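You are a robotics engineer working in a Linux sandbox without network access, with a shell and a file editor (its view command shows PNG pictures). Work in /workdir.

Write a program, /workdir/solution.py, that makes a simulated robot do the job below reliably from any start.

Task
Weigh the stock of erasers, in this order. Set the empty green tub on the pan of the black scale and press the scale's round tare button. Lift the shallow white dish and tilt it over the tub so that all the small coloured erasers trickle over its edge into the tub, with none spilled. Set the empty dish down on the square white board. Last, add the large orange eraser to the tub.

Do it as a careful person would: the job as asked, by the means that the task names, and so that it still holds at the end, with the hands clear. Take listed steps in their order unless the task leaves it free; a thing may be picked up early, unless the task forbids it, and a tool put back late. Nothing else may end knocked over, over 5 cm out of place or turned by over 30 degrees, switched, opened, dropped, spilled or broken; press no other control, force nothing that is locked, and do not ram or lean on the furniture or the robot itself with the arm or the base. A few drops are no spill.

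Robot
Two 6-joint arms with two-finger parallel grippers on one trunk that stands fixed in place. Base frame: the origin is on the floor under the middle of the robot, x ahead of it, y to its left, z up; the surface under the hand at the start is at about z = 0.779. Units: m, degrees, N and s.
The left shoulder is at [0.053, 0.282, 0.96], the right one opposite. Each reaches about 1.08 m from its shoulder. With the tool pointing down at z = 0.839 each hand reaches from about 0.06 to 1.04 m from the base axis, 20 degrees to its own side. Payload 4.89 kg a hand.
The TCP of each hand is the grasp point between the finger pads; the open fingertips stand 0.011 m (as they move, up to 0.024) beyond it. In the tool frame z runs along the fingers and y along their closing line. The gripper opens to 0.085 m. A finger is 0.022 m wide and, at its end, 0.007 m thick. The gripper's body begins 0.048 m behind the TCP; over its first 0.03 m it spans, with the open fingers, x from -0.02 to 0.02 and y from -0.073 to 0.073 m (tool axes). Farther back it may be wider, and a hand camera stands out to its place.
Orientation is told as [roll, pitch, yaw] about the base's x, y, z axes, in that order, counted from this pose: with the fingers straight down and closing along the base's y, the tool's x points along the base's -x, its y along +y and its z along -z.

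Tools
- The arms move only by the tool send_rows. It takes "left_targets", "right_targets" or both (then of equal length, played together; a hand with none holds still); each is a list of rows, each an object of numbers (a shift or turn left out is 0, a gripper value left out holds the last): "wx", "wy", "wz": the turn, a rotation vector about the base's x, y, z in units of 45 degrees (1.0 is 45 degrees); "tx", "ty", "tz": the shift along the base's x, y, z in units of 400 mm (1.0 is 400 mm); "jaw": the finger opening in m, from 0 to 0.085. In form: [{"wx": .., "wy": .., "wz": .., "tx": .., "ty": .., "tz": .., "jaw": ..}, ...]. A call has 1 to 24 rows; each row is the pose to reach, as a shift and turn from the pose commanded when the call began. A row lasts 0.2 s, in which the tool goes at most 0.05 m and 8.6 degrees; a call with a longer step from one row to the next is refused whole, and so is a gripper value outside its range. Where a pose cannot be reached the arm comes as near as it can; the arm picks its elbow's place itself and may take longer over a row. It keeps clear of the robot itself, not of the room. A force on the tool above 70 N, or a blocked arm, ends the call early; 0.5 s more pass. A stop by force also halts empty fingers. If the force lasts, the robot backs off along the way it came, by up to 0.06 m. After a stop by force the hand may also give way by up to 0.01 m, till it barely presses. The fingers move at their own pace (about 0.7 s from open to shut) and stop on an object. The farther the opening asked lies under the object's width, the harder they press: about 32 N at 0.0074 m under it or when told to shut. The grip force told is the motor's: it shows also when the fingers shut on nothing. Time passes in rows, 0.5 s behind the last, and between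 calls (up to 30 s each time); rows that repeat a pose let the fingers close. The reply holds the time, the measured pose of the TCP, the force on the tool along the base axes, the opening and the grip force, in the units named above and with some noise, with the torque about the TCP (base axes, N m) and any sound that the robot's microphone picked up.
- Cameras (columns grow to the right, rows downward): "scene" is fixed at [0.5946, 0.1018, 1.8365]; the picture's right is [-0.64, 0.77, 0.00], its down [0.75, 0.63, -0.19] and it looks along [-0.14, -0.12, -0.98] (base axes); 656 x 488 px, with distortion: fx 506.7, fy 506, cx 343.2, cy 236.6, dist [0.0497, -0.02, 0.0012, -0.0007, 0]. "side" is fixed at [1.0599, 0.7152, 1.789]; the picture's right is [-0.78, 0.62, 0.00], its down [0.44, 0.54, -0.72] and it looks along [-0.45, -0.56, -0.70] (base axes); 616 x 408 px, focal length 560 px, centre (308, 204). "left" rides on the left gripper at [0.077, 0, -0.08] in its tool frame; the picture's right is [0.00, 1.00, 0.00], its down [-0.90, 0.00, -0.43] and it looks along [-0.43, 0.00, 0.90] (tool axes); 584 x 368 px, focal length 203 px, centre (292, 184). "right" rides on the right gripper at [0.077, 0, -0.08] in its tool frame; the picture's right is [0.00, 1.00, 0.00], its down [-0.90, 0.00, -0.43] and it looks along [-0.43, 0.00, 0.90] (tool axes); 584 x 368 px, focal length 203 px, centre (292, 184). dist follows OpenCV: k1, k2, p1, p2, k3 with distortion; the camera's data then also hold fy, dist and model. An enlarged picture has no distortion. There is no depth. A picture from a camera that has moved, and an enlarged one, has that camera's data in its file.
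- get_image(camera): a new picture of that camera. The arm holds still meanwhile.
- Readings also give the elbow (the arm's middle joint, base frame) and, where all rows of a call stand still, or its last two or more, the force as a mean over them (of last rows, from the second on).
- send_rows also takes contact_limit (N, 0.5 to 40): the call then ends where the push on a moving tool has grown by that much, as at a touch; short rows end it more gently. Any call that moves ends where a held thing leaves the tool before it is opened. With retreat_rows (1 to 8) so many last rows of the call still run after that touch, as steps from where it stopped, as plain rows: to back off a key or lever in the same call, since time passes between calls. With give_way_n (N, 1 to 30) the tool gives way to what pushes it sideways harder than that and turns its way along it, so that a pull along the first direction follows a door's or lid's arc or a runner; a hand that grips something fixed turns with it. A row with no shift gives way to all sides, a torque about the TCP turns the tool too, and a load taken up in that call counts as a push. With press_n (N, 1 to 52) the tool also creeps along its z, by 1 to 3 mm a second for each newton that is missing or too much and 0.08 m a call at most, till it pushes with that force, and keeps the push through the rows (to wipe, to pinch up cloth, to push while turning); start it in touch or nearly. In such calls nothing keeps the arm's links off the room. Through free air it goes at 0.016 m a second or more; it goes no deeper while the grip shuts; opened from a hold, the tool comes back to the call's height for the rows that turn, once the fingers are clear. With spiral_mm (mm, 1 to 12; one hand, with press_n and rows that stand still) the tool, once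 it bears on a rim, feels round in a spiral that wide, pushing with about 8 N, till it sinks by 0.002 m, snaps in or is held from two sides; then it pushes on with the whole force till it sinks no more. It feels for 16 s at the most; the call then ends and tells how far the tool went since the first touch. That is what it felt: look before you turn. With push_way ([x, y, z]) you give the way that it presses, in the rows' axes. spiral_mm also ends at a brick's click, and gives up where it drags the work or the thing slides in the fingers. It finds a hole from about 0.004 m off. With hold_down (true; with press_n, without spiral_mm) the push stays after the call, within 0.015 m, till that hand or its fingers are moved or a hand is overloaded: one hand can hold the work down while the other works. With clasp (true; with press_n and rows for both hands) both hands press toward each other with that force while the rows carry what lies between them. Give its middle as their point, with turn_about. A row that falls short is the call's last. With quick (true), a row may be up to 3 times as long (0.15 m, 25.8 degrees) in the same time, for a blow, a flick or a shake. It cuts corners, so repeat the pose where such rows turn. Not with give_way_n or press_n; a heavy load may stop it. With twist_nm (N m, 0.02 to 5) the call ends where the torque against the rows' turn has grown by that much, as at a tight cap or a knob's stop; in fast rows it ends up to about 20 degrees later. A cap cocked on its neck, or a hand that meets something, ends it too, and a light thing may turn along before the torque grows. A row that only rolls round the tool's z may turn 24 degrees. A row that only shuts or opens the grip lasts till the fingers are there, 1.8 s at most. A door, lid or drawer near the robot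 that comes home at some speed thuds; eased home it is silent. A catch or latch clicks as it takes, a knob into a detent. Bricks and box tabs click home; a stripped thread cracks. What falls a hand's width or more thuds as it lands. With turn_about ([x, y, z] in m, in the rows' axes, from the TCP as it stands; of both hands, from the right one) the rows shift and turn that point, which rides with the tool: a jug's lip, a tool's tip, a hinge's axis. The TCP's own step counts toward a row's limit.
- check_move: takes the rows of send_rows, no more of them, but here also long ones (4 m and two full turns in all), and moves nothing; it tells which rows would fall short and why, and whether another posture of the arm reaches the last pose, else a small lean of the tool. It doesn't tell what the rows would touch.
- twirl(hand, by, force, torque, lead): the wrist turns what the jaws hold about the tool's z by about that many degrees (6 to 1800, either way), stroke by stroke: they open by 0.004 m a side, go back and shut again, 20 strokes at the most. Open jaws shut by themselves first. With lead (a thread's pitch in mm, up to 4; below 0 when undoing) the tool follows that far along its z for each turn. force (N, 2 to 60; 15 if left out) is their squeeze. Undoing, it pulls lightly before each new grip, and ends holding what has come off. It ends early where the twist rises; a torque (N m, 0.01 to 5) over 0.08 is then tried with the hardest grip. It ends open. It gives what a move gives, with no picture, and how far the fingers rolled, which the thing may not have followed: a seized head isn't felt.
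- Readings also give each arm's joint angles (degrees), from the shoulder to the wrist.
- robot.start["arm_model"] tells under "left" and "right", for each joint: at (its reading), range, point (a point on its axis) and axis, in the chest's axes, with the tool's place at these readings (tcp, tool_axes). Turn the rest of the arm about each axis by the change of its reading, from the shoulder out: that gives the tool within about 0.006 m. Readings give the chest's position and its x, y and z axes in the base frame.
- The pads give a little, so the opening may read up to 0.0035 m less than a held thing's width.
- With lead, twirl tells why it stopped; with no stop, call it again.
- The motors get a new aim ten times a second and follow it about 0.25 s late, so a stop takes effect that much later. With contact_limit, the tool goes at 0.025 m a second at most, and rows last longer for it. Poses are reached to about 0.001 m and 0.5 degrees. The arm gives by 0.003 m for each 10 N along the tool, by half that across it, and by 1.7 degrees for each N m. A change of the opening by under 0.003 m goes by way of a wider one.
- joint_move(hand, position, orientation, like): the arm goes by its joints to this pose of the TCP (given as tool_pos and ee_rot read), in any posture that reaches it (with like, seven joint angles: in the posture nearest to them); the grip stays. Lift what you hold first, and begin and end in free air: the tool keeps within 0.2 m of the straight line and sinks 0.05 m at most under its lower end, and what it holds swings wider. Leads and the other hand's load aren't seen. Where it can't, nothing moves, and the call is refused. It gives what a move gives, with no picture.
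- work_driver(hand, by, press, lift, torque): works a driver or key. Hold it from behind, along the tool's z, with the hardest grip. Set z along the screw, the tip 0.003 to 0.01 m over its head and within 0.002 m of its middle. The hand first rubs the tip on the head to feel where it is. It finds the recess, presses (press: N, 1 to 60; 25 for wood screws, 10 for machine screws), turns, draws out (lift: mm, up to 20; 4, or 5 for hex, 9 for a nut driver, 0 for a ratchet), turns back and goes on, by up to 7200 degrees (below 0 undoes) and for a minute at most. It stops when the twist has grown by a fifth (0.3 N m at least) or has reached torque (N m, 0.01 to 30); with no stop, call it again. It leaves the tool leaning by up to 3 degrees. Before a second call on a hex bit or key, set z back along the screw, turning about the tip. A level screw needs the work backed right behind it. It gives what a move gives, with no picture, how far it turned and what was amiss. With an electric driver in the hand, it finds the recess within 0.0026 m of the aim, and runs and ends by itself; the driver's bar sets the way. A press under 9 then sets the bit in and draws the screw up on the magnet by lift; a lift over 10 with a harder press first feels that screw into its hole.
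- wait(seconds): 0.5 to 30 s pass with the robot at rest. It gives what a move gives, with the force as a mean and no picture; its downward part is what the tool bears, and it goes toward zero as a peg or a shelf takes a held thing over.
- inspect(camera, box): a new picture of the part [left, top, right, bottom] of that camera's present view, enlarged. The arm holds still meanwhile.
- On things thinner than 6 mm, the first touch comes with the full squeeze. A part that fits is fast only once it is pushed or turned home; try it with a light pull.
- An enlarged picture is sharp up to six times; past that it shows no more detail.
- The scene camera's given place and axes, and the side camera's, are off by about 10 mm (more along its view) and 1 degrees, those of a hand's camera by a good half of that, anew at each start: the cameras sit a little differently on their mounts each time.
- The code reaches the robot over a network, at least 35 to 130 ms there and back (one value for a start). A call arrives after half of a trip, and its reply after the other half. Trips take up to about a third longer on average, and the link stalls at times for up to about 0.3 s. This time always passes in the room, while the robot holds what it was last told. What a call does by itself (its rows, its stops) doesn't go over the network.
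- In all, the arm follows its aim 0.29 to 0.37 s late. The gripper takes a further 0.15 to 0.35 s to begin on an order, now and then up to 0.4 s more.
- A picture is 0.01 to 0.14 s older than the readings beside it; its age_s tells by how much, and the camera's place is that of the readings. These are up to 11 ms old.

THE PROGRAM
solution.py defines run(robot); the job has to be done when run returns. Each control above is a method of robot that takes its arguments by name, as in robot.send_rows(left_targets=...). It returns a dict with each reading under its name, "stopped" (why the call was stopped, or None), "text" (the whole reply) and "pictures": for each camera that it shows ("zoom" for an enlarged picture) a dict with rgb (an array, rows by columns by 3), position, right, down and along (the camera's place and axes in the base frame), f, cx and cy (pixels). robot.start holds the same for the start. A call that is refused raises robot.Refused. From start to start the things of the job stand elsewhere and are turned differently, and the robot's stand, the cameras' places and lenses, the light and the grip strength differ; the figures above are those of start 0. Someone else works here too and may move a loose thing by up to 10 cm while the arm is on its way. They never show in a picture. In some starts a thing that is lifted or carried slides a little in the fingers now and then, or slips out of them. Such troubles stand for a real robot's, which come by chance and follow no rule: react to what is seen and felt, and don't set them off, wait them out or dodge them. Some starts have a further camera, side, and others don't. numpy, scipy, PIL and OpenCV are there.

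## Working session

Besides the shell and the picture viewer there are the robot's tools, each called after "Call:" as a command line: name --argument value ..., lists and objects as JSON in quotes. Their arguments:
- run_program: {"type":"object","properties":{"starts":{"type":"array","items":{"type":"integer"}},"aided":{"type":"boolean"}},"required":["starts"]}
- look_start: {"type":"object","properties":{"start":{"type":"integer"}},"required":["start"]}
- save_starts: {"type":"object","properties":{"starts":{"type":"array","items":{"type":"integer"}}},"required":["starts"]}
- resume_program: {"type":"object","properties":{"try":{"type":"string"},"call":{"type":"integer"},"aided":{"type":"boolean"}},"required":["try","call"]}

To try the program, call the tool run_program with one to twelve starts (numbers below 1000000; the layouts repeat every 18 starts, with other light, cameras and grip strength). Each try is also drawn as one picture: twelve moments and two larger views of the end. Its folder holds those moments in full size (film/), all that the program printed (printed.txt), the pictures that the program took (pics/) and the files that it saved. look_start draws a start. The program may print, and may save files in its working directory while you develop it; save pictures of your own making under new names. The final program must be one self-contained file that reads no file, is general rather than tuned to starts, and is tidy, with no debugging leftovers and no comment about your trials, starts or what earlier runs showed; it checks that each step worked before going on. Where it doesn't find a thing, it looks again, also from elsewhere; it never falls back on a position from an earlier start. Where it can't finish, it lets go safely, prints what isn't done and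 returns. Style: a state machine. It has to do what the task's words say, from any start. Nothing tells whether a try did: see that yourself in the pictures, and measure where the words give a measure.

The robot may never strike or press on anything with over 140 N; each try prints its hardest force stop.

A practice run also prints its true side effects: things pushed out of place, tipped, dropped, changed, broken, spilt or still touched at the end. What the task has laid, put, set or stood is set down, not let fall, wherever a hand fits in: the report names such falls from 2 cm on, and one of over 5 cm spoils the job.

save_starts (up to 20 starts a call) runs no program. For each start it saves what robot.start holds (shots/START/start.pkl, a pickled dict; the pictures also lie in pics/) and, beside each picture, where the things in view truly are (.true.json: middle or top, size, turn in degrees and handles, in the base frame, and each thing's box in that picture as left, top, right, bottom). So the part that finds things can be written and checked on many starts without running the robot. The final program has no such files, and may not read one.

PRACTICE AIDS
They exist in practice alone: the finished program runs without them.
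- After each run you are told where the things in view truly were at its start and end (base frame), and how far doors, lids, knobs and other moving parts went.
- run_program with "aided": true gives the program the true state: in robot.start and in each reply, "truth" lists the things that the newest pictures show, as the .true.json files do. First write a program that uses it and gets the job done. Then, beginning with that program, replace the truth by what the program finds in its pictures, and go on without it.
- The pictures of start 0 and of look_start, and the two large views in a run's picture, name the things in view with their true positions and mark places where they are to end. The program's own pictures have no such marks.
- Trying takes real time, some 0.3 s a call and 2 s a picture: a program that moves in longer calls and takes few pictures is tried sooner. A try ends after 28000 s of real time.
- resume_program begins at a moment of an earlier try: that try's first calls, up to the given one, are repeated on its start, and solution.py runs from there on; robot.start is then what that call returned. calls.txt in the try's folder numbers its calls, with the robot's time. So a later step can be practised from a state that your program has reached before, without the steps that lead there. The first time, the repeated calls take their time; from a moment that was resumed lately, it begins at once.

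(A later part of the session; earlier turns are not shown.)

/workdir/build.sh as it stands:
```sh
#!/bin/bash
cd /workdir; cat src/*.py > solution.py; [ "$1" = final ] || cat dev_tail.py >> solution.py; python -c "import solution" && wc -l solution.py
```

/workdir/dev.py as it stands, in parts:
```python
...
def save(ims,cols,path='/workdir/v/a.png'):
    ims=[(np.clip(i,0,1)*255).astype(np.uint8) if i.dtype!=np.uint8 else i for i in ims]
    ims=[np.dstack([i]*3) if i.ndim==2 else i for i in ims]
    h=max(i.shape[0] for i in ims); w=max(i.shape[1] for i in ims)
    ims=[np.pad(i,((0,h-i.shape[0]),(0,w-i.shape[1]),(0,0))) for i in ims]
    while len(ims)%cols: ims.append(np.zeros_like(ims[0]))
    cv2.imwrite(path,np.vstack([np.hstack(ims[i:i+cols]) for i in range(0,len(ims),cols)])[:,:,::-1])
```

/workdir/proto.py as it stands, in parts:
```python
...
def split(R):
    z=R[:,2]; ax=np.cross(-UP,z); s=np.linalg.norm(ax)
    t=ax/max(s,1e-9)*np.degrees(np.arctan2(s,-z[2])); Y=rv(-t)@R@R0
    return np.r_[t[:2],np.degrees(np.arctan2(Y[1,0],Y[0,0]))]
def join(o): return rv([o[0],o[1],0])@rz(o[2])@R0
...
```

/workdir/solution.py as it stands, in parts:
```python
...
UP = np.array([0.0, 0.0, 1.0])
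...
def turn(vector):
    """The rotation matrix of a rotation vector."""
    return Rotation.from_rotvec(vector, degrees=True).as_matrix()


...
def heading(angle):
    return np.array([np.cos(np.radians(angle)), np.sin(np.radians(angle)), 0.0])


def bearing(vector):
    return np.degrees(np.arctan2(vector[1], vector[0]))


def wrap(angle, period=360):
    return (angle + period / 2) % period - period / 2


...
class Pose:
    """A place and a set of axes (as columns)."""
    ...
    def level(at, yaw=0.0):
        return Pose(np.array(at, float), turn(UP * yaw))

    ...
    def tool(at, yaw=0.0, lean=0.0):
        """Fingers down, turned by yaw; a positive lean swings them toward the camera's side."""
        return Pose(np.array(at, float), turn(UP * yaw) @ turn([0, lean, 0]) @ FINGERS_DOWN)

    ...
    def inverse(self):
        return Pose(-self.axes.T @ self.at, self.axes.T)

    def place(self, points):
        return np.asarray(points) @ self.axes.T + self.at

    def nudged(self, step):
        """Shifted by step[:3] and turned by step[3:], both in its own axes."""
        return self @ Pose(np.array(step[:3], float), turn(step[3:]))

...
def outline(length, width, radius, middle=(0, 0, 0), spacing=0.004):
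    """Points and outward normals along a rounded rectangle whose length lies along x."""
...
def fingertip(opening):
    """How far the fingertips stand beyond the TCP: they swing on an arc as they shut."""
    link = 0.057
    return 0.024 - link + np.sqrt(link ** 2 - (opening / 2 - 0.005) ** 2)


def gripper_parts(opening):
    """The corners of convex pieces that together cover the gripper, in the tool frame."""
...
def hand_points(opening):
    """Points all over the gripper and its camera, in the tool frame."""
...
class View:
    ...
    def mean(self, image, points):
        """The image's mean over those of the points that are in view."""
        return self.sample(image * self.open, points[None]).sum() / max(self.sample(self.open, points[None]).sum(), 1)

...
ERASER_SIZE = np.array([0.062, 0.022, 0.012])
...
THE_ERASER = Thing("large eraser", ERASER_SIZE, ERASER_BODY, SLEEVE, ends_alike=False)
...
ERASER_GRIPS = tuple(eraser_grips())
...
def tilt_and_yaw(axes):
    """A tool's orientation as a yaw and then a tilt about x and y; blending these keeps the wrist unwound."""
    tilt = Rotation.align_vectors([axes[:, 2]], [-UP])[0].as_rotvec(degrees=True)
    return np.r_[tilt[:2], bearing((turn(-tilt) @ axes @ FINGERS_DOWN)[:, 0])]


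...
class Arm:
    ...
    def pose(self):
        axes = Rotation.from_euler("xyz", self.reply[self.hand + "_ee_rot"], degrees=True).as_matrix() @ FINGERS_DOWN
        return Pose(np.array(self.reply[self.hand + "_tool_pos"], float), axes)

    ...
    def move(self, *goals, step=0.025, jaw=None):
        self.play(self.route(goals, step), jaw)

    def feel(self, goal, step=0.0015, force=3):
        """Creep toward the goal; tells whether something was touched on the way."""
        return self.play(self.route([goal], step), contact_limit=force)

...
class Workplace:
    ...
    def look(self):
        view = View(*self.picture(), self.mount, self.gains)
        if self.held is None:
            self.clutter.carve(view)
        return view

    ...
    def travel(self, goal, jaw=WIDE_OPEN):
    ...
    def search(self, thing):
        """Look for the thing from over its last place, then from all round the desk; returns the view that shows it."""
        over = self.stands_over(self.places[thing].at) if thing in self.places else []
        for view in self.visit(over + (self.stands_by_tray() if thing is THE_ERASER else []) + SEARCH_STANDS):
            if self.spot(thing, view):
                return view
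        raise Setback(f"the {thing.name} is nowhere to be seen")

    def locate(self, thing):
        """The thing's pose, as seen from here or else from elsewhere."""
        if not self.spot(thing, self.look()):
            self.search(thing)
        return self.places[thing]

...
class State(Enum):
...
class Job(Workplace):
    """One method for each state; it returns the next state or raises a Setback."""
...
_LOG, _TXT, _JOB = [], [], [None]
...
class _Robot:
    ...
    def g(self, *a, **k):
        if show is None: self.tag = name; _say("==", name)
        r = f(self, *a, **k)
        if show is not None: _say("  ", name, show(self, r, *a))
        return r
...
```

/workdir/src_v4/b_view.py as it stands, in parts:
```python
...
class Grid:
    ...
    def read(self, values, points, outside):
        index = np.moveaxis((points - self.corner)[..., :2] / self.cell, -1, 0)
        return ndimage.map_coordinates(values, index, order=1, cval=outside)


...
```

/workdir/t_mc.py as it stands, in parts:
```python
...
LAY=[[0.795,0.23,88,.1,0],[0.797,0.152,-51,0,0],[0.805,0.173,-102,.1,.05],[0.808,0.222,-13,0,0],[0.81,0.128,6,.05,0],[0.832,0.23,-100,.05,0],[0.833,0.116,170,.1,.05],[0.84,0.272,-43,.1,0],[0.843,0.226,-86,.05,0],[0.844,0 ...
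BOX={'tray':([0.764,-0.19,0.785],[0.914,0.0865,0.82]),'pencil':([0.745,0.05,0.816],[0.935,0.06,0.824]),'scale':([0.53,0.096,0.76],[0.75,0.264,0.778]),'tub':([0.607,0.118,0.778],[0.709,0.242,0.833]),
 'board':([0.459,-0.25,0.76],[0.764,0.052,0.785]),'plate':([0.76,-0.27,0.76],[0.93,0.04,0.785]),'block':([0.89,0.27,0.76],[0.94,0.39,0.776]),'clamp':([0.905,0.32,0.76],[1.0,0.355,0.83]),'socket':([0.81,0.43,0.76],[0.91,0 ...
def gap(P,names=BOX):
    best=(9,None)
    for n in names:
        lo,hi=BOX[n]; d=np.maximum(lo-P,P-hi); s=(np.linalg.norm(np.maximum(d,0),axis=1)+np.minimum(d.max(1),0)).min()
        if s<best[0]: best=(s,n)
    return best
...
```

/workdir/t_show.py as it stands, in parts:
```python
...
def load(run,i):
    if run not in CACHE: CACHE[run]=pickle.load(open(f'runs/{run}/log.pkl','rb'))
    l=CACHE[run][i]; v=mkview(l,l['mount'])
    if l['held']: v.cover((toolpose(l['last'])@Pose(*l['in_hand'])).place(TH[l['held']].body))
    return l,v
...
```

```bash
cd /workdir && cat > t_gap.py <<'E'
import sys,re,numpy as np
from solution import *
def boxgap(P,pose,size):
    L=pose.inverse().place(P); d=np.abs(L)-np.array(size)/2
    s=np.linalg.norm(np.maximum(d,0),axis=1)+np.minimum(d.max(1),0); i=s.argmin(); return s[i],i
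def clear(er,yaw,tr,tyaw,g):
    p=Pose.level([er[0],er[1],0.772],yaw); T=Pose.level([tr[0],tr[1],0.8025],tyaw)
    out=[]
    for op in (g.opening,g.width):
        H=hand_points(op); s,i=boxgap((p@g.hand).place(H),T,[0.279,0.15,0.035]); out.append((round(s*1000,1),np.round(H[i]*1000).tolist()))
    return out
if __name__=='__main__':
    print('L14',clear([0.933,0.166],170,[0.939,-0.004],-89,ERASER_GRIPS[19]))
    for r in sys.argv[1:]:
        lies=None
        for l in open(f'runs/{r}/log.txt'):
            if '## lies' in l: n=[float(x) for x in re.findall(r'-?\d+\.?\d*',l.split('lies')[1])]; lies=n
            if "choose_grip ('large" in l: gi=int(l.split(',')[2])
            if '## got' in l or '## fail' in l:
                n=[float(x) for x in re.findall(r'-?\d+\.?\d*',l.split('tray')[1])] if 'tray' in l else [0,0,0,0]
                print(r,lies[:2],lies[3],'grip',gi,'tray moved',round(1000*np.hypot(n[0]-lies[4],n[1]-lies[5]),1),n[3]-lies[7],clear(lies[:2],lies[3],lies[4:6],lies[7],ERASER_GRIPS[gi]))
E
python t_gap.py 021_start234 021_start402
```

```text
L14 [(np.float64(-4.3), [21.0, -48.0, -24.0]), (np.float64(-1.7), [0.0, -42.0, -21.0])]
021_start234 [0.797, 0.152] -51.0 grip 3 tray moved 0.0 0.0 [(np.float64(21.5), [-21.0, -54.0, -36.0]), (np.float64(25.2), [-21.0, -48.0, -36.0])]
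021_start234 [0.861, 0.111] 46.0 grip 20 tray moved 0.0 0.0 [(np.float64(1.0), [-18.0, 36.0, -18.0]), (np.float64(1.0), [-18.0, 36.0, -18.0])]
021_start234 [0.835, 0.081] 90.0 grip 18 tray moved 12.0 0.0 [(np.float64(-10.6), [-15.0, 30.0, -9.0]), (np.float64(-11.2), [-18.0, 27.0, -15.0])]
021_start234 [0.908, 0.097] -166.0 grip 10 tray moved 0.0 0.0 [(np.float64(10.6), [-21.0, -69.0, -33.0]), (np.float64(9.9), [-21.0, -63.0, -27.0])]
021_start234 [0.908, 0.097] -166.0 grip 10 tray moved 841.6 89.0 [(np.float64(10.6), [-21.0, -69.0, -33.0]), (np.float64(9.9), [-21.0, -63.0, -27.0])]
021_start234 [0.89, 0.15] 144.0 grip 18 tray moved 0.0 0.0 [(np.float64(32.6), [-21.0, -51.0, -30.0]), (np.float64(37.2), [-21.0, -48.0, -36.0])]
021_start234 [0.807, 0.111] -179.0 grip 9 tray moved 0.0 0.0 [(np.float64(27.7), [-12.0, 36.0, 15.0]), (np.float64(27.6), [-12.0, 30.0, 12.0])]
021_start234 [0.856, 0.102] -179.0 grip 10 tray moved 0.0 0.0 [(np.float64(26.9), [-12.0, -45.0, 9.0]), (np.float64(26.8), [-12.0, 30.0, 12.0])]
021_start234 [0.884, 0.099] -168.0 grip 10 tray moved 0.0 0.0 [(np.float64(15.4), [-21.0, -69.0, -33.0]), (np.float64(14.5), [-21.0, -63.0, -27.0])]
021_start402 [0.898, 0.275] -97.0 grip 10 tray moved 0.0 0.0 [(np.float64(120.5), [-21.0, -69.0, -33.0]), (np.float64(125.1), [-21.0, -66.0, -48.0])]
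021_start402 [0.925, 0.112] -127.0 grip 23 tray moved 1.0 0.0 [(np.float64(-16.4), [18.0, -36.0, -21.0]), (np.float64(-16.9), [21.0, -33.0, -21.0])]
021_start402 [0.898, 0.133] 53.0 grip 7 tray moved 0.0 0.0 [(np.float64(17.0), [21.0, -48.0, -24.0]), (np.float64(18.9), [21.0, -42.0, -21.0])]
021_start402 [0.929, 0.107] 34.0 grip 28 tray moved 5.0 -2.0 [(np.float64(-4.8), [-18.0, -60.0, -24.0]), (np.float64(-4.5), [-21.0, -63.0, -27.0])]
021_start402 [0.861, 0.087] 56.0 grip 20 tray moved 16.0 1.0 [(np.float64(-9.2), [-15.0, 30.0, -9.0]), (np.float64(-6.5), [-15.0, 27.0, -12.0])]
021_start402 [0.873, 0.089] -180.0 grip 10 tray moved 0.0 0.0 [(np.float64(26.3), [-12.0, 36.0, 9.0]), (np.float64(26.1), [-12.0, 30.0, 12.0])]
021_start402 [0.878, 0.101] -179.0 grip 10 tray moved 0.0 0.0 [(np.float64(36.7), [-12.0, -45.0, 15.0]), (np.float64(36.9), [-12.0, -39.0, 18.0])]
021_start402 [0.859, 0.093] -179.0 grip 10 tray moved 0.0 0.0 [(np.float64(29.3), [-12.0, -42.0, 15.0]), (np.float64(29.3), [-12.0, -39.0, 12.0])]
```

```bash
cd /workdir && python t_moves.py 2>&1 | grep -v "^021" | cut -c1-150 | head -60; python - <<'E'
import pickle,numpy as np,kin
from solution import *
K=kin.Arm(pickle.load(open('shots/0/start.pkl','rb')),'left'); print(K.range, K.q0)
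sh=np.array([0.053,0.282,0])
for lean,yaw in ((0,0),(0,-90),(0,90),(-20,0),(-20,-90),(20,90),(40,90),(10,0)):
    row=[]
    for z in (0.78,0.86,0.9,0.96,1.02):
        best=0
        for r in np.arange(0.7,1.1,0.005):
            h=Pose.tool(sh+heading(-8)*r+UP*z,yaw-8,lean)
            q=K.ik(h.at,h.axes,[K.q0[0]+10,55,60,115,90,K.q0[5]+10+yaw])
            if q is not None and abs(q[2])>8: best=r
        row.append(round(best,3))
    print(lean,yaw,row)
E
```

```text
004_start0 eraser [0.797 0.153] -51.0 -> [0.657 0.181] -14.0 d 0.143 off [0. 0.]
004_start0 small parts tub [ 0.512 -0.165] 53.0 -> [0.658 0.181] 75.0 d 0.376 off [0. 0.]
004_start1 eraser [0.845 0.173] 30.0 -> [0.658 0.182] 71.0 d 0.187 off [ 0.   -0.05]
004_start1 small parts tub [ 0.604 -0.145] -2.0 -> [0.655 0.182] 71.0 d 0.331 off [ 0.   -0.05]
004_start1 eraser dish [0.636 0.123] -110.0 -> [0.645 0.148] 147.0 d 0.027 off [ 0.   -0.05]
004_start1 eraser dish [0.645 0.148] 147.0 -> [0.652 0.17 ] 72.0 d 0.023 off [ 0.   -0.05]
004_start10 eraser [0.795 0.229] 88.0 -> [0.659 0.181] 77.0 d 0.144 off [0.1 0. ]
004_start10 small parts tub [ 0.664 -0.183] -95.0 -> [0.659 0.182] -102.0 d 0.365 off [0.1 0. ]
004_start10 eraser dish [0.643 0.121] -103.0 -> [0.65  0.144] 16.0 d 0.024 off [0.1 0. ]
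004_start10 eraser dish [0.65  0.144] 16.0 -> [0.655 0.169] 78.0 d 0.026 off [0.1 0. ]
004_start14 small parts tub [ 0.552 -0.202] -33.0 -> [0.659 0.183] -98.0 d 0.400 off [0.1  0.05]
004_start14 eraser dish [0.42 0.18] -90.0 -> [0.651 0.103] -98.0 d 0.244 off [0.1  0.05]
004_start14 eraser dish [0.656 0.141] 17.0 -> [0.659 0.169] 81.0 d 0.028 off [0.1  0.05]
004_start15 eraser [0.857 0.207] -97.0 -> [0.611 0.195] -106.0 d 0.246 off [ 0.1  -0.05]
004_start15 small parts tub [ 0.62  -0.199] -48.0 -> [0.659 0.178] -105.0 d 0.379 off [ 0.1  -0.05]
004_start15 small parts tub [0.659 0.179] -106.0 -> [0.612 0.195] -106.0 d 0.050 off [ 0.1  -0.05]
004_start5 eraser [0.844 0.141] 2.0 -> [0.657 0.181] -12.0 d 0.191 off [0.1 0. ]
004_start5 eraser dish [0.645 0.12 ] -103.0 -> [0.649 0.143] -56.0 d 0.023 off [0.1 0. ]
004_start5 eraser dish [0.649 0.143] -56.0 -> [0.655 0.168] 78.0 d 0.026 off [0.1 0. ]
008_start3 small parts tub [ 0.605 -0.194] 0.0 -> [ 0.674 -0.192] 1.0 d 0.069 off [0. 0.]
009_start26 small parts tub [0.656 0.181] -102.0 -> [0.601 0.194] -102.0 d 0.057 off [0.05 0.  ]
013_start232 eraser [0.878 0.182] 69.0 -> [0.82  0.215] 69.0 d 0.067 off [ 0.   -0.05]
014_start202 eraser [0.81  0.128] 6.0 -> [0.835 0.076] 9.0 d 0.058 off [0.05 0.  ]
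014_start306 eraser [0.797 0.152] -51.0 -> [0.876 0.121] -48.0 d 0.085 off [0. 0.]
014_start316 small parts tub [ 0.665 -0.185] -95.0 -> [ 0.693 -0.133] -95.0 d 0.059 off [0.1 0. ]
014_start318 eraser [0.805 0.173] -102.0 -> [0.891 0.135] -103.0 d 0.094 off [0.1  0.05]
014_start323 eraser [0.859 0.15 ] 33.0 -> [0.849 0.214] 26.0 d 0.065 off [0. 0.]
019_start406 eraser [0.795 0.23 ] 88.0 -> [0.78  0.162] 88.0 d 0.070 off [0.1 0. ]
019_start408 eraser [0.805 0.173] -102.0 -> [0.806 0.116] -104.0 d 0.057 off [0.1  0.05]
019_start410 eraser [0.833 0.116] 170.0 -> [0.917 0.074] 164.0 d 0.094 off [0.1  0.05]
70 runs
square work board ([0.611, -0.101, 0.782], [0.305, 0.305, 0.006], -89.0)
pencil tray ([0.839, -0.053, 0.802], [0.279, 0.15, 0.035], -89.0)
wooden stop block ([0.914, 0.329, 0.768], [0.118, 0.042, 0.016], -97.0)
clamp lever ([0.952, 0.338, 0.817], None, None)
narrow work board ([0.855, -0.119, 0.782], [0.305, 0.152, 0.006], -91.0)
sharpener adapter ([0.845, 0.585, 0.836], [0.042, 0.062, 0.051], -90.0)
[0.795, 0.23, 88.0, 0.1, 0.0] [0.797, 0.152, -51.0, 0.0, 0.0] [0.805, 0.173, -102.0, 0.1, 0.05] [0.808, 0.222, -13.0, 0.0, 0.0] [0.81, 0.128, 6.0, 0.0
[[-170.  170.]
 [ -95.  112.]
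 [   2.  164.]
 [ -66.  273.]
 [-170.  170.]
 [-175.  175.]] [ 2.98 -6.11 87.68 81.57 90.    2.98]
0 0 [np.float64(0.895), np.float64(0.885), np.float64(0.88), np.float64(0.865), np.float64(0.84)]
0 -90 [np.float64(0.895), np.float64(0.885), np.float64(0.88), np.float64(0.865), np.float64(0.84)]
0 90 [np.float64(0.895), np.float64(0.885), np.float64(0.88), np.float64(0.865), np.float64(0.84)]
-20 0 [np.float64(0.975), np.float64(0.97), np.float64(0.965), np.float64(0.955), np.float64(0.935)]
-20 -90 [np.float64(0.905), np.float64(0.9), np.float64(0.89), np.float64(0.875), np.float64(0.855)]
20 90 [np.float64(0.905), np.float64(0.9), np.float64(0.89), np.float64(0.875), np.float64(0.855)]
40 90 [np.float64(0.91), np.float64(0.905), np.float64(0.895), np.float64(0.885), np.float64(0.865)]
10 0 [np.float64(0.855), np.float64(0.84), np.float64(0.83), np.float64(0.815), np.float64(0.795)]
```

```bash
cd /workdir && cat > t_mc3.py <<'E'
import sys,pickle,numpy as np
from solution import *
from t_mc import LAY,BOX,gap
from multiprocessing import Pool
def make(quarter,lean,roll,shift,slack=0.012):
    along,ahead=quarter%2,heading(90*quarter)
    width=ERASER_SIZE[1-along]; opening=width+slack
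    hand=Pose(np.zeros(3),turn(ahead*roll)@Pose.tool(np.zeros(3),90*quarter,lean).axes)
    between=hand.place(UP*(fingertip(width)-0.008))*[1,1,0]
    lowest=min(hand.place(np.concatenate(gripper_parts(g)))[:,2].min() for g in (width,opening))
    hand+=ahead*shift-between+UP*(0.0025-ERASER_SIZE[2]-lowest)
    return dict(q=quarter,lean=lean,roll=roll,shift=shift,hand=hand,op=opening,w=width)
F=[make(q,l,r,s) for q in range(4) for l in (-32,-20,-5,10,25,40,52) for r,s in (product((0,),(0,-0.009,0.009)) if q%2 else product((0,-10,10),(0,-0.02,0.02,-0.028,0.028)))]
HP={g['op']:hand_points(g['op']) for g in F}
SH=np.array([0.053,0.282,0.96])
def reach(h): return np.linalg.norm(h.place(-UP*0.234)-SH)<0.897
def sample(i):
    rng=np.random.default_rng(i); x,y,yaw,ox,oy=LAY[i%18]
    while True:
        p=Pose.level(np.array([x,y,0.772])+(i>=18)*heading(rng.uniform(0,360))*rng.uniform(0.05,0.1),yaw+rng.uniform(-7,7)*(i>=18))
        body=p.place(np.concatenate([outline(0.062,0.022,0.001)[0]-UP*z for z in (0,0.011)]))
        if gap(body)[0]>0.002 and p.at[0]<0.93: break
    res=[]
    for g in F:
        h=p@g['hand']; hh=h+[ox,oy,0]; ok=reach(hh) and reach(hh.nudged([-0.02,0,-0.09,0,0,0]))
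        c=gap(h.place(HP[g['op']])) if ok else (-9,None)
        res.append((c[0],wrap(tilt_and_yaw(h.axes)[2]-bearing(hh.at-SH))))
    return p.at[:2],p.yaw,(ox,oy),np.array(res)
if __name__=='__main__':
    print([ (g['lean'],round(g['hand'].place(HP[g['op']])[HP[g['op']][:,0]>0.04][:,2].min()+0.012,3)) for g in F if g['q']==0 and not g['roll'] and not g['shift']])
    R=Pool(2).map(sample,range(18*31)); pickle.dump((R,[{k:v for k,v in g.items() if k!='hand'} for g in F]),open('v/mc3.pkl','wb'))
E
export OMP_NUM_THREADS=1 OPENBLAS_NUM_THREADS=1; time python t_mc3.py
cat > t_mc4.py <<'E'
import pickle,numpy as np
R,F=pickle.load(open('v/mc3.pkl','rb'))
C=np.array([r[3][:,0] for r in R]); T=np.abs(np.array([r[3][:,1] for r in R]))
def ev(name,f,tw=130,show=False):
    m=np.array([f(g) for g in F]); b=np.where(m&(T<tw),C,-9).max(1)
    print('%-44s n=%3d start min %.3f | moved >=3mm %.3f >=0 %.3f unreachable %.3f'%(name,m.sum(),b[:18].min(),(b[18:]>=0.003).mean(),(b[18:]>=0).mean(),(b[18:]<-1).mean()))
    if show:
        for r,x in zip(R,b):
            if x<0.003: print('   ',np.round(r[0],3),round(r[1]),r[2],round(x,4))
cur=lambda g: g['lean'] in(-20,-5,10) and (g['q']%2 or g['shift']==0)
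ev('current',cur); ev('current tw180',cur,180)
for tw in (130,165):
  for leans in ((-32,-20,-5,10),(-20,-5,10,25),(-20,-5,10,40),(-32,-20,-5,10,40),(-32,-20,-5,10,25,40),(-32,-20,-5,10,25,40,52)):
    for sh in ((0,),(0,0.02),(0,0.028)):
        ev(f'{tw} {leans} {sh}',lambda g: g['lean'] in leans and (g['q']%2 or abs(g['shift']) in sh),tw)
ev('all',lambda g:True,165,True)
E
python t_mc4.py
```

```text
[(-32, np.float64(0.037)), (-20, np.float64(0.062)), (-5, np.float64(0.09)), (10, np.float64(0.106)), (25, np.float64(0.112)), (40, np.float64(0.11)), (52, np.float64(0.103))]
current                                      n= 36 start min -0.004 | moved >=3mm 0.846 >=0 0.865 unreachable 0.007
current tw180                                n= 36 start min -0.004 | moved >=3mm 0.846 >=0 0.867 unreachable 0.007
130 (-32, -20, -5, 10) (0,)                  n= 48 start min -0.004 | moved >=3mm 0.856 >=0 0.872 unreachable 0.000
130 (-32, -20, -5, 10) (0, 0.02)             n= 96 start min -0.003 | moved >=3mm 0.870 >=0 0.883 unreachable 0.000
130 (-32, -20, -5, 10) (0, 0.028)            n= 96 start min -0.003 | moved >=3mm 0.874 >=0 0.889 unreachable 0.000
130 (-20, -5, 10, 25) (0,)                   n= 48 start min -0.004 | moved >=3mm 0.850 >=0 0.870 unreachable 0.007
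130 (-20, -5, 10, 25) (0, 0.02)              n= 96 start min -0.003 | moved >=3mm 0.870 >=0 0.885 unreachable 0.002
130 (-20, -5, 10, 25) (0, 0.028)             n= 96 start min -0.003 | moved >=3mm 0.874 >=0 0.893 unreachable 0.002
130 (-20, -5, 10, 40) (0,)                   n= 48 start min -0.004 | moved >=3mm 0.852 >=0 0.867 unreachable 0.007
130 (-20, -5, 10, 40) (0, 0.02)              n= 96 start min -0.003 | moved >=3mm 0.869 >=0 0.881 unreachable 0.002
130 (-20, -5, 10, 40) (0, 0.028)             n= 96 start min -0.003 | moved >=3mm 0.872 >=0 0.887 unreachable 0.002
130 (-32, -20, -5, 10, 40) (0,)              n= 60 start min -0.004 | moved >=3mm 0.856 >=0 0.872 unreachable 0.000
130 (-32, -20, -5, 10, 40) (0, 0.02)         n=120 start min -0.003 | moved >=3mm 0.870 >=0 0.883 unreachable 0.000
130 (-32, -20, -5, 10, 40) (0, 0.028)        n=120 start min -0.003 | moved >=3mm 0.874 >=0 0.889 unreachable 0.000
130 (-32, -20, -5, 10, 25, 40) (0,)          n= 72 start min -0.004 | moved >=3mm 0.856 >=0 0.874 unreachable 0.000
130 (-32, -20, -5, 10, 25, 40) (0, 0.02)     n=144 start min -0.003 | moved >=3mm 0.872 >=0 0.887 unreachable 0.000
130 (-32, -20, -5, 10, 25, 40) (0, 0.028)    n=144 start min -0.003 | moved >=3mm 0.876 >=0 0.894 unreachable 0.000
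130 (-32, -20, -5, 10, 25, 40, 52) (0,)      n= 84 start min -0.004 | moved >=3mm 0.856 >=0 0.874 unreachable 0.000
130 (-32, -20, -5, 10, 25, 40, 52) (0, 0.02) n=168 start min -0.003 | moved >=3mm 0.872 >=0 0.887 unreachable 0.000
130 (-32, -20, -5, 10, 25, 40, 52) (0, 0.028) n=168 start min -0.003 | moved >=3mm 0.876 >=0 0.894 unreachable 0.000
165 (-32, -20, -5, 10) (0,)                  n= 48 start min -0.004 | moved >=3mm 0.856 >=0 0.874 unreachable 0.000
165 (-32, -20, -5, 10) (0, 0.02)             n= 96 start min -0.003 | moved >=3mm 0.874 >=0 0.885 unreachable 0.000
165 (-32, -20, -5, 10) (0, 0.028)            n= 96 start min -0.003 | moved >=3mm 0.880 >=0 0.894 unreachable 0.000
165 (-20, -5, 10, 25) (0,)                   n= 48 start min -0.004 | moved >=3mm 0.854 >=0 0.872 unreachable 0.006
165 (-20, -5, 10, 25) (0, 0.02)              n= 96 start min -0.003 | moved >=3mm 0.874 >=0 0.887 unreachable 0.002
165 (-20, -5, 10, 25) (0, 0.028)             n= 96 start min -0.003 | moved >=3mm 0.880 >=0 0.894 unreachable 0.002
165 (-20, -5, 10, 40) (0,)                   n= 48 start min -0.004 | moved >=3mm 0.856 >=0 0.874 unreachable 0.006
165 (-20, -5, 10, 40) (0, 0.02)              n= 96 start min -0.003 | moved >=3mm 0.874 >=0 0.885 unreachable 0.002
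165 (-20, -5, 10, 40) (0, 0.028)             n= 96 start min -0.003 | moved >=3mm 0.876 >=0 0.894 unreachable 0.002
165 (-32, -20, -5, 10, 40) (0,)              n= 60 start min -0.004 | moved >=3mm 0.856 >=0 0.874 unreachable 0.000
165 (-32, -20, -5, 10, 40) (0, 0.02)         n=120 start min -0.003 | moved >=3mm 0.874 >=0 0.885 unreachable 0.000
165 (-32, -20, -5, 10, 40) (0, 0.028)        n=120 start min -0.003 | moved >=3mm 0.880 >=0 0.894 unreachable 0.000
165 (-32, -20, -5, 10, 25, 40) (0,)          n= 72 start min -0.004 | moved >=3mm 0.857 >=0 0.876 unreachable 0.000
165 (-32, -20, -5, 10, 25, 40) (0, 0.02)     n=144 start min -0.003 | moved >=3mm 0.876 >=0 0.889 unreachable 0.000
165 (-32, -20, -5, 10, 25, 40) (0, 0.028)    n=144 start min -0.003 | moved >=3mm 0.881 >=0 0.896 unreachable 0.000
165 (-32, -20, -5, 10, 25, 40, 52) (0,)      n= 84 start min -0.004 | moved >=3mm 0.859 >=0 0.878 unreachable 0.000
165 (-32, -20, -5, 10, 25, 40, 52) (0, 0.02) n=168 start min -0.003 | moved >=3mm 0.876 >=0 0.889 unreachable 0.000
165 (-32, -20, -5, 10, 25, 40, 52) (0, 0.028) n=168 start min -0.003 | moved >=3mm 0.881 >=0 0.896 unreachable 0.000
all                                          n=252 start min -0.003 | moved >=3mm 0.881 >=0 0.896 unreachable 0.000
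    [0.833 0.116] 170 (0.1, 0.05) -0.003
    [0.865 0.054] 0 (0.05, 0) -0.0121
    [0.823 0.078] -3 (0.1, 0) -0.0028
    [0.815 0.064] 177 (0.1, 0.05) -0.0102
    [0.873 0.07 ] 6 (0.1, 0) -0.0173
    [0.79 0.08] 36 (0, 0) -0.002
    [0.8   0.075] 3 (0.05, 0) -0.0028
    [0.928 0.227] -98 (0.1, -0.05) -0.0023
    [0.766 0.142] 87 (0.1, 0) -0.0064
    [0.924 0.126] 3 (0.1, 0) -0.0033
    [0.887 0.105] 27 (0, -0.05) 0.0004
    [0.904 0.078] 29 (0, 0) -0.003
    [0.825 0.059] 169 (0.1, 0.05) -0.0172
    [0.885 0.099] 3 (0.1, 0) -0.0139
    [0.886 0.098] 31 (0, 0) -0.0034
    [0.819 0.08 ] 36 (0, 0) -0.0115
    [0.849 0.081] 8 (0.05, 0) -0.0028
    [0.929 0.119] 174 (0.1, 0.05) -0.003
    [0.915 0.109] -3 (0.1, 0) -0.0105
    [0.798 0.071] 9 (0.05, 0) -0.0028
    [0.815 0.075] -52 (0, 0) -0.0056
    [0.921 0.08 ] 30 (0, 0) 0.0006
    [0.785 0.068] 5 (0.05, 0) -0.0059
    [0.851 0.085] -48 (0, 0) -0.0002
    [0.856 0.091] 12 (0.05, 0) -0.001
    [0.787 0.097] 9 (0.1, 0) 0.0001
    [0.927 0.142] -104 (0.1, -0.05) -0.0051
    [0.733 0.077] 8 (0.05, 0) -0.004
    [0.806 0.073] 166 (0.1, 0.05) -0.0097
    [0.901 0.11 ] 0 (0.1, 0) -0.0105
    [0.81  0.079] 27 (0, 0) -0.008
    [0.889 0.107] 35 (0, -0.05) 0.0029
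    [0.856 0.068] 167 (0.1, 0.05) -0.0174
    [0.858 0.083] 29 (0, -0.05) -0.0112
    [0.845 0.076] 3 (0.05, 0) -0.003
    [0.775 0.102] -97 (0.1, 0.05) 0.0029
    [0.785 0.071] 2 (0.05, 0) -0.005
    [0.892 0.072] 29 (0, 0) -0.0048
    [0.929 0.106] 175 (0.1, 0.05) -0.0043
    [0.924 0.095] 3 (0.1, 0) -0.01
    [0.844 0.302] -6 (0, 0) 0.0029
    [0.798 0.08 ] -3 (0.1, 0) -0.0025
    [0.865 0.074] -1 (0.1, 0) -0.0174
    [0.89  0.094] 25 (0, -0.05) -0.0026
    [0.884 0.123] -96 (0.1, -0.05) -0.0171
    [0.89  0.101] 5 (0.1, 0) -0.0136
    [0.807 0.089] 35 (0, 0) -0.0044
    [0.806 0.075] -50 (0, 0) -0.0057
    [0.892 0.09 ] -1 (0.1, 0) -0.0173
    [0.889 0.07 ] 3 (0.1, 0) -0.0171
    [0.815 0.087] 25 (0, -0.05) -0.0065
    [0.913 0.145] -100 (0.1, -0.05) -0.0049
    [0.85 0.09] 37 (0, 0) -0.0037
    [0.758 0.069] 171 (0.1, 0.05) -0.0038
    [0.775 0.079] 4 (0.1, 0) -0.0044
    [0.847 0.083] -58 (0, 0) 0.0018
    [0.845 0.078] 12 (0.05, 0) -0.0065
    [0.806 0.093] 25 (0, -0.05) -0.0042
    [0.857 0.085] 30 (0, 0) -0.0102
    [0.87  0.083] 4 (0.05, 0) -0.0013
    [0.88  0.073] 171 (0.1, 0.05) -0.0173
    [0.893 0.057] 2 (0.1, 0) -0.0171
    [0.79  0.083] -54 (0, 0) -0.0022
    [0.823 0.077] 10 (0.05, 0) -0.0065
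    [0.915 0.087] 28 (0, 0) 0.0003
real	1m50.997s
user	3m32.303s
sys	0m0.136s
```

```bash
cd /workdir && python - <<'E'
import pickle,numpy as np
from PIL import Image
L=pickle.load(open('runs/022_start500/log.pkl','rb'))
for i in (6,38,39,40,43):
    print(i,[(t['centre'],t.get('yaw')) for t in L[i]['truth'] if t['name']=='tray pencil'])
ims=[L[i]['pic']['rgb'] for i in (6,39,40,43)]
ims=[np.clip(im*1.5,0,255).astype(np.uint8) for im in ims]
Image.fromarray(np.vstack([np.hstack(ims[:2]),np.hstack(ims[2:])])).save('v/a.png')
E
```

```text
6 []
38 []
39 []
40 []
43 []
```

View /workdir/v/a.png

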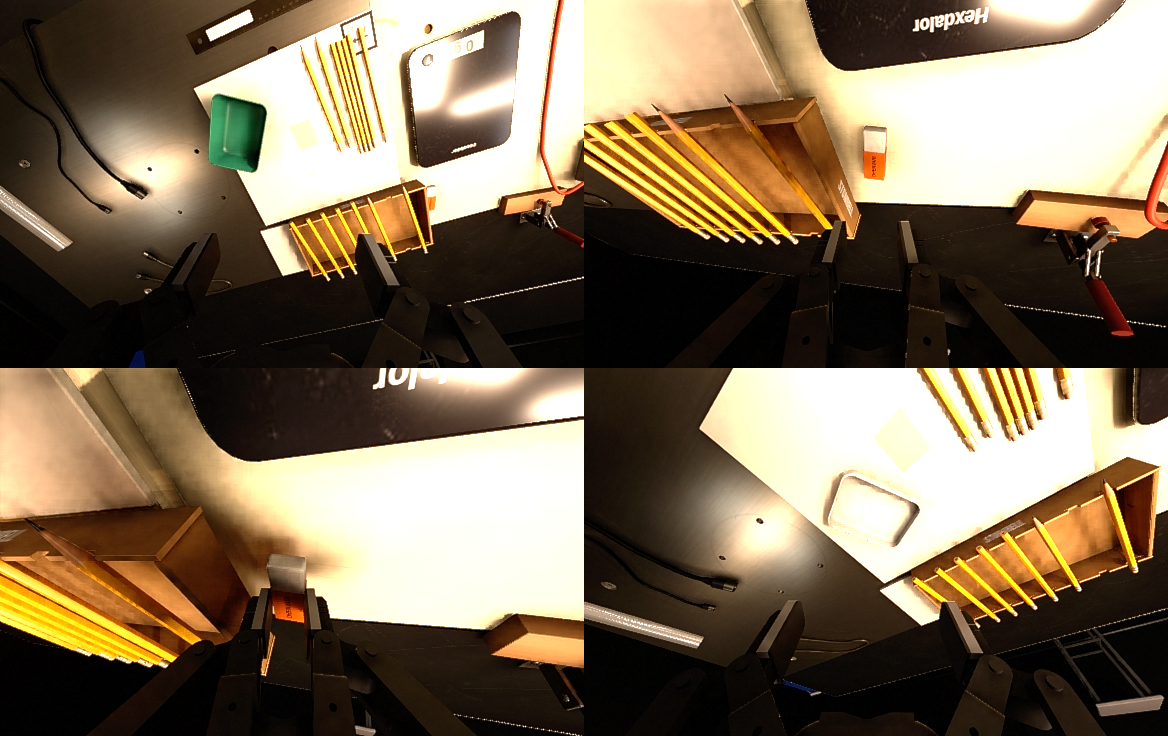

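```bash
cd /workdir && python - <<'E'
s=open('t_mc3.py').read()
s=s.replace("for l in (-32,-20,-5,10,25,40,52) for r,s in (product((0,),(0,-0.009,0.009)) if q%2 else product((0,-10,10),(0,-0.02,0.02,-0.028,0.028)))","for l in (-32,-20,-5,10,35) for r,s in (product((0,-5,5,-8,8),(0,-0.009,0.009,-0.014,0.014)) if q%2 else product((0,-10,10),(0,-0.026,0.026)))")
s=s.replace("res.append((c[0],wrap(tilt_and_yaw(h.axes)[2]-bearing(hh.at-SH))))","res.append((c[0],wrap(tilt_and_yaw(h.axes)[2]-bearing(hh.at-SH)),list(BOX).index(c[1]) if c[1] else -1))")
open('t_mc3.py','w').write(s)
E
export OMP_NUM_THREADS=1 OPENBLAS_NUM_THREADS=1; time python t_mc3.py
cat > t_mc4.py <<'E'
import pickle,numpy as np
from t_mc import BOX
R,F=pickle.load(open('v/mc3.pkl','rb'))
C=np.array([r[3][:,0] for r in R]); T=np.abs(np.array([r[3][:,1] for r in R]))
def ev(name,f,tw=130,show=False):
    m=np.array([f(g) for g in F]); A=np.where(m&(T<tw),C,-9); b=A.max(1)
    print('%-60s n=%3d start min %.3f | >=3mm %.3f >=0 %.3f'%(name,m.sum(),b[:18].min(),(b[18:]>=0.003).mean(),(b[18:]>=0).mean()))
    if show:
        print('; '.join('%.3f %.3f %d x%.2f %d %s'%(*r[0],round(r[1]),r[2][0],round(x*1000),list(BOX)[int(r[3][k,2])][:2]) for r,x,k in zip(R,b,A.argmax(1)) if x<0.002))
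for leans in ((-20,-5,10),(-32,-20,-5,10),(-32,-20,-5,10,35)):
  for ar,ash,cs in (((0,5),(0,0.009),(0,)),((0,8),(0,0.009),(0,)),((0,5),(0,0.014),(0,)),((0,5),(0,0.014),(0,0.026)),((0,5,8),(0,0.009,0.014),(0,0.026))):
    ev(f'{leans} {ar} {ash} {cs}',lambda g: g['lean'] in leans and ((abs(g['roll']) in ar and abs(g['shift']) in ash) if g['q']%2 else abs(g['shift']) in cs),150)
ev('all',lambda g:True,150,True)
E
python t_mc4.py
```

```text
[(-32, np.float64(0.037)), (-20, np.float64(0.062)), (-5, np.float64(0.09)), (10, np.float64(0.106)), (35, np.float64(0.111))]
(-20, -5, 10) (0, 5) (0, 0.009) (0,)                         n= 72 start min 0.015 | >=3mm 0.850 >=0 0.869
(-20, -5, 10) (0, 8) (0, 0.009) (0,)                         n= 72 start min 0.015 | >=3mm 0.852 >=0 0.869
(-20, -5, 10) (0, 5) (0, 0.014) (0,)                         n= 72 start min 0.014 | >=3mm 0.856 >=0 0.874
(-20, -5, 10) (0, 5) (0, 0.014) (0, 0.026)                   n=108 start min 0.014 | >=3mm 0.880 >=0 0.894
(-20, -5, 10) (0, 5, 8) (0, 0.009, 0.014) (0, 0.026)         n=204 start min 0.015 | >=3mm 0.883 >=0 0.894
(-32, -20, -5, 10) (0, 5) (0, 0.009) (0,)                    n= 96 start min 0.015 | >=3mm 0.857 >=0 0.880
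(-32, -20, -5, 10) (0, 8) (0, 0.009) (0,)                    n= 96 start min 0.015 | >=3mm 0.863 >=0 0.881
(-32, -20, -5, 10) (0, 5) (0, 0.014) (0,)                    n= 96 start min 0.014 | >=3mm 0.861 >=0 0.883
(-32, -20, -5, 10) (0, 5) (0, 0.014) (0, 0.026)              n=144 start min 0.014 | >=3mm 0.883 >=0 0.902
(-32, -20, -5, 10) (0, 5, 8) (0, 0.009, 0.014) (0, 0.026)    n=272 start min 0.015 | >=3mm 0.891 >=0 0.906
(-32, -20, -5, 10, 35) (0, 5) (0, 0.009) (0,)                n=120 start min 0.015 | >=3mm 0.857 >=0 0.881
(-32, -20, -5, 10, 35) (0, 8) (0, 0.009) (0,)                n=120 start min 0.015 | >=3mm 0.863 >=0 0.883
(-32, -20, -5, 10, 35) (0, 5) (0, 0.014) (0,)                n=120 start min 0.014 | >=3mm 0.863 >=0 0.885
(-32, -20, -5, 10, 35) (0, 5) (0, 0.014) (0, 0.026)          n=180 start min 0.014 | >=3mm 0.883 >=0 0.904
(-32, -20, -5, 10, 35) (0, 5, 8) (0, 0.009, 0.014) (0, 0.026) n=340 start min 0.015 | >=3mm 0.893 >=0 0.907
all                                                          n=340 start min 0.015 | >=3mm 0.893 >=0 0.907
0.865 0.054 0 x0.05 -14 tr; 0.823 0.078 -3 x0.10 -2 tr; 0.815 0.064 177 x0.10 -10 tr; 0.873 0.070 6 x0.10 -8 tr; 0.800 0.075 3 x0.05 0 tr; 0.928 0.227 -98 x0.10 0 bl; 0.766 0.142 87 x0.10 0 tr; 0.924 0.126 3 x0.10 -4 tr; 0.904 0.078 29 x0.00 -3 pe; 0.825 0.059 169 x0.10 -16 tr; 0.886 0.098 31 x0.00 -4 tr; 0.819 0.080 36 x0.00 -12 tr; 0.849 0.081 8 x0.05 -2 tr; 0.929 0.119 174 x0.10 -3 tr; 0.915 0.109 -3 x0.10 -11 tr; 0.798 0.071 9 x0.05 0 tr; 0.815 0.075 -52 x0.00 -9 tr; 0.921 0.080 30 x0.00 -1 pe; 0.785 0.068 5 x0.05 -5 tr; 0.851 0.085 -48 x0.00 -3 tr; 0.856 0.091 12 x0.05 2 tr; 0.787 0.097 9 x0.10 0 tr; 0.733 0.077 8 x0.05 -2 tr; 0.806 0.073 166 x0.10 -11 tr; 0.901 0.110 0 x0.10 -11 tr; 0.810 0.079 27 x0.00 -6 tr; 0.856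 0.068 167 x0.10 -16 tr; 0.858 0.083 29 x0.00 -12 tr; 0.845 0.076 3 x0.05 -3 tr; 0.785 0.071 2 x0.05 -4 tr; 0.892 0.072 29 x0.00 -7 tr; 0.929 0.106 175 x0.10 -5 tr; 0.924 0.095 3 x0.10 -10 tr; 0.798 0.080 -3 x0.10 0 tr; 0.865 0.074 -1 x0.10 -7 tr; 0.890 0.094 25 x0.00 -2 tr; 0.884 0.123 -96 x0.10 -9 tr; 0.890 0.101 5 x0.10 -14 tr; 0.807 0.089 35 x0.00 -5 tr; 0.806 0.075 -50 x0.00 -7 tr; 0.892 0.090 -1 x0.10 -17 tr; 0.889 0.070 3 x0.10 -17 tr; 0.815 0.087 25 x0.00 -5 tr; 0.850 0.090 37 x0.00 -4 tr; 0.758 0.069 171 x0.10 -4 bo; 0.775 0.079 4 x0.10 -2 tr; 0.847 0.083 -58 x0.00 0 tr; 0.845 0.078 12 x0.05 -5 tr; 0.806 0.093 25 x0.00 -1 tr; 0.857 0.085 30 x0.00 -11 tr; 0.870 0.083 4 x0.05 0 tr; 0.880 0.073 171 x0.10 -17 tr; 0.893 0.057 2 x0.10 -17 tr; 0.790 0.083 -54 x0.00 -2 sc; 0.823 0.077 10 x0.05 -5 tr
real	2m26.111s
user	4m41.875s
sys	0m0.136s
```

```bash
cd /workdir && cat dev_resume.py; grep -n -E " 21[0-9]\.| 22[0-5]\." runs/022_start500/calls.txt | cut -c1-100 | head -30
```

```text
# jump to the eraser after the survey (development only)
_survey = Job.survey
def _resumed(self):
    self.arm.shoulder = np.array(_SHOULDER)
    _survey(self)
    self.tub_is_empty = self.dish_is_full = False
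    self.done |= {Step.TUB, Step.TARE, Step.POUR, Step.DISH}
    self.places[THE_ERASER] = Pose.level([0.8597, 0.129, 0.7722], 6)
    self.places[THE_DISH] = Pose.level(self.board.at + [0.02, -0.07, 0.02], 20)
    return State.ADD_ERASER
Job.survey = _resumed
Job.park = lambda self: State.SURVEY
_SHOULDER = [0.053, 0.282, 0.96]
def _init(self, robot, hand):
    self.robot, self.hand, self.reply = robot, hand, robot.start
    self.shoulder = np.array(_SHOULDER)
    if hand == "left" and "left_tool_pos" not in robot.start: self.reply = robot.wait(seconds=0.5)
Arm.__init__ = _init
123:123 211.3 s send_rows
124:124 213.4 s send_rows
125:125 213.4 s get_image
126:126 213.8 s check_move
127:127 215.4 s send_rows
128:128 217.4 s send_rows
129:129 217.5 s get_image
130:130 217.8 s check_move
131:131 219.8 s send_rows
132:132 220.0 s get_image
133:133 221.7 s check_move
134:134 221.7 s check_move
135:135 221.8 s check_move
136:136 221.8 s check_move
137:137 221.9 s check_move
138:138 221.9 s check_move
139:139 222.0 s check_move
140:140 222.0 s check_move
141:141 224.1 s send_rows
142:142 224.1 s get_image
```

```bash
cd /workdir && cat > dev_slow.py <<'E'

def _slow(self):
    self.places[THE_ERASER] = Pose.level([0.933, 0.166, 0.7722], 170)
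    self.search(THE_ERASER)
    grip = ERASER_GRIPS[_GRIP]
    self.travel(self.places[THE_ERASER] @ grip.hover, grip.opening); self.locate(THE_ERASER)
    hand = self.places[THE_ERASER] @ grip.hand
    self.travel(self.places[THE_ERASER] @ grip.entry, grip.opening)
    self.arm.feel(hand.nudged([0, 0, -0.035, 0, 0, 0]), step=0.004, force=4)
    print(self.arm.feel(hand, step=_STEP, force=4), np.round(self.arm.pose.at - hand.at, 4), self.arm.reply["left_force"])
    self.look()
    self.arm.move(hand.nudged([0, 0, -0.035, 0, 0, 0]), step=_STEP)
    self.arm.move(self.places[THE_ERASER] @ grip.hover); self.look()
    print([(t["centre"], t["yaw"]) for l in _LOG[-4:] for t in l["truth"] if t["name"] == "pencil tray"])
    return State.DONE
Job.add_eraser = _slow
_GRIP, _STEP = 18, 0.0004
E
./build.sh && cat dev_resume.py dev_slow.py >> solution.py
```

```text
1467 solution.py
```

Call:
resume_program --try "022_start500" --call 131 --aided true

```text
start 500: the program ran to its end; ended at 315 s after 41 calls; force stops 0; side effects: none; picture: runs/023_start500/film.png
truly, at the start (base frame, m): small parts tub middle [0.653, -0.155, 0.812], turned -33.0 degrees; kitchen scale pan top [0.758, 0.23, 0.778], turned -90.0 degrees; kitchen scale tare button middle [0.654, 0.175, 0.779], slid to -0.0 (shut 0.0, open 0.002); eraser dish middle [0.52, 0.23, 0.77], turned -90.0 degrees; small block eraser middle [0.508, 0.25, 0.768], turned -90.0 degrees; small block eraser middle [0.508, 0.21, 0.768], turned -90.0 degrees; small block eraser middle [0.534, 0.25, 0.768], turned -90.0 degrees; small block eraser middle [0.534, 0.21, 0.768], turned -90.0 degrees; square work board middle [0.711, -0.051, 0.782], turned -89.0 degrees; eraser middle [0.933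, 0.166, 0.766], turned 170.0 degrees; shavings bin middle [0.51, 0.453, 0.859], turned -96.0 degrees; electric pencil sharpener middle [0.523, 0.441, 0.84], turned -96.0 degrees; small barrel plug middle [0.514, 0.387, 0.781], turned -6.0 degrees
truly, at the end (base frame, m): small parts tub middle [0.758, 0.23, 0.805], turned -100.0 degrees; kitchen scale pan top [0.758, 0.23, 0.778], turned -90.0 degrees; kitchen scale tare button middle [0.654, 0.175, 0.779], slid to -0.0 (shut 0.0, open 0.002); eraser dish middle [0.74, -0.124, 0.795], turned -153.0 degrees; small block eraser middle [0.744, 0.221, 0.786], turned -100.0 degrees; small block eraser middle [0.751, 0.255, 0.786], turned 80.0 degrees; small block eraser middle [0.77, 0.219, 0.786], turned -100.0 degrees; small block eraser middle [0.776, 0.251, 0.786], turned 79.0 degrees; square work board middle [0.711, -0.051, 0.782], turned -89.0 degrees; eraser middle [0.933, 0.166, 0.766], turned 170.0 degrees; sharpened pencil middle [0.94, 0.1, 0.82], turned -170.0 degrees; sharpened pencil middle [0.942, 0.033, 0.82], turned -170.0 degrees; unsharpened pencil middle [0.948, 0.002, 0.82], turned -170.0 degrees; pencil tray middle [0.945, -0.01, 0.802], turned -88.0 degrees; unsharpened pencil middle [0.953, -0.03, 0.82], turned -170.0 degrees; kitchen scale middle [0.74, 0.23, 0.769], turned -90.0 degrees
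truly, parts that move: kitchen scale tare button slides from 0 (shut) to 2 (open) mm: -0 at the start, -0 to 1.4 on the way, -0 at the end
False [-0.0003 -0.0001  0.0022] [-0.1, 2.8, 4.1]
[([0.939, -0.004, 0.802], -89.0), ([0.939, -0.004, 0.802], -89.0), ([0.943, -0.003, 0.834], -90.0), ([0.945, -0.01, 0.802], -88.0)]
Not done: add the large eraser
```

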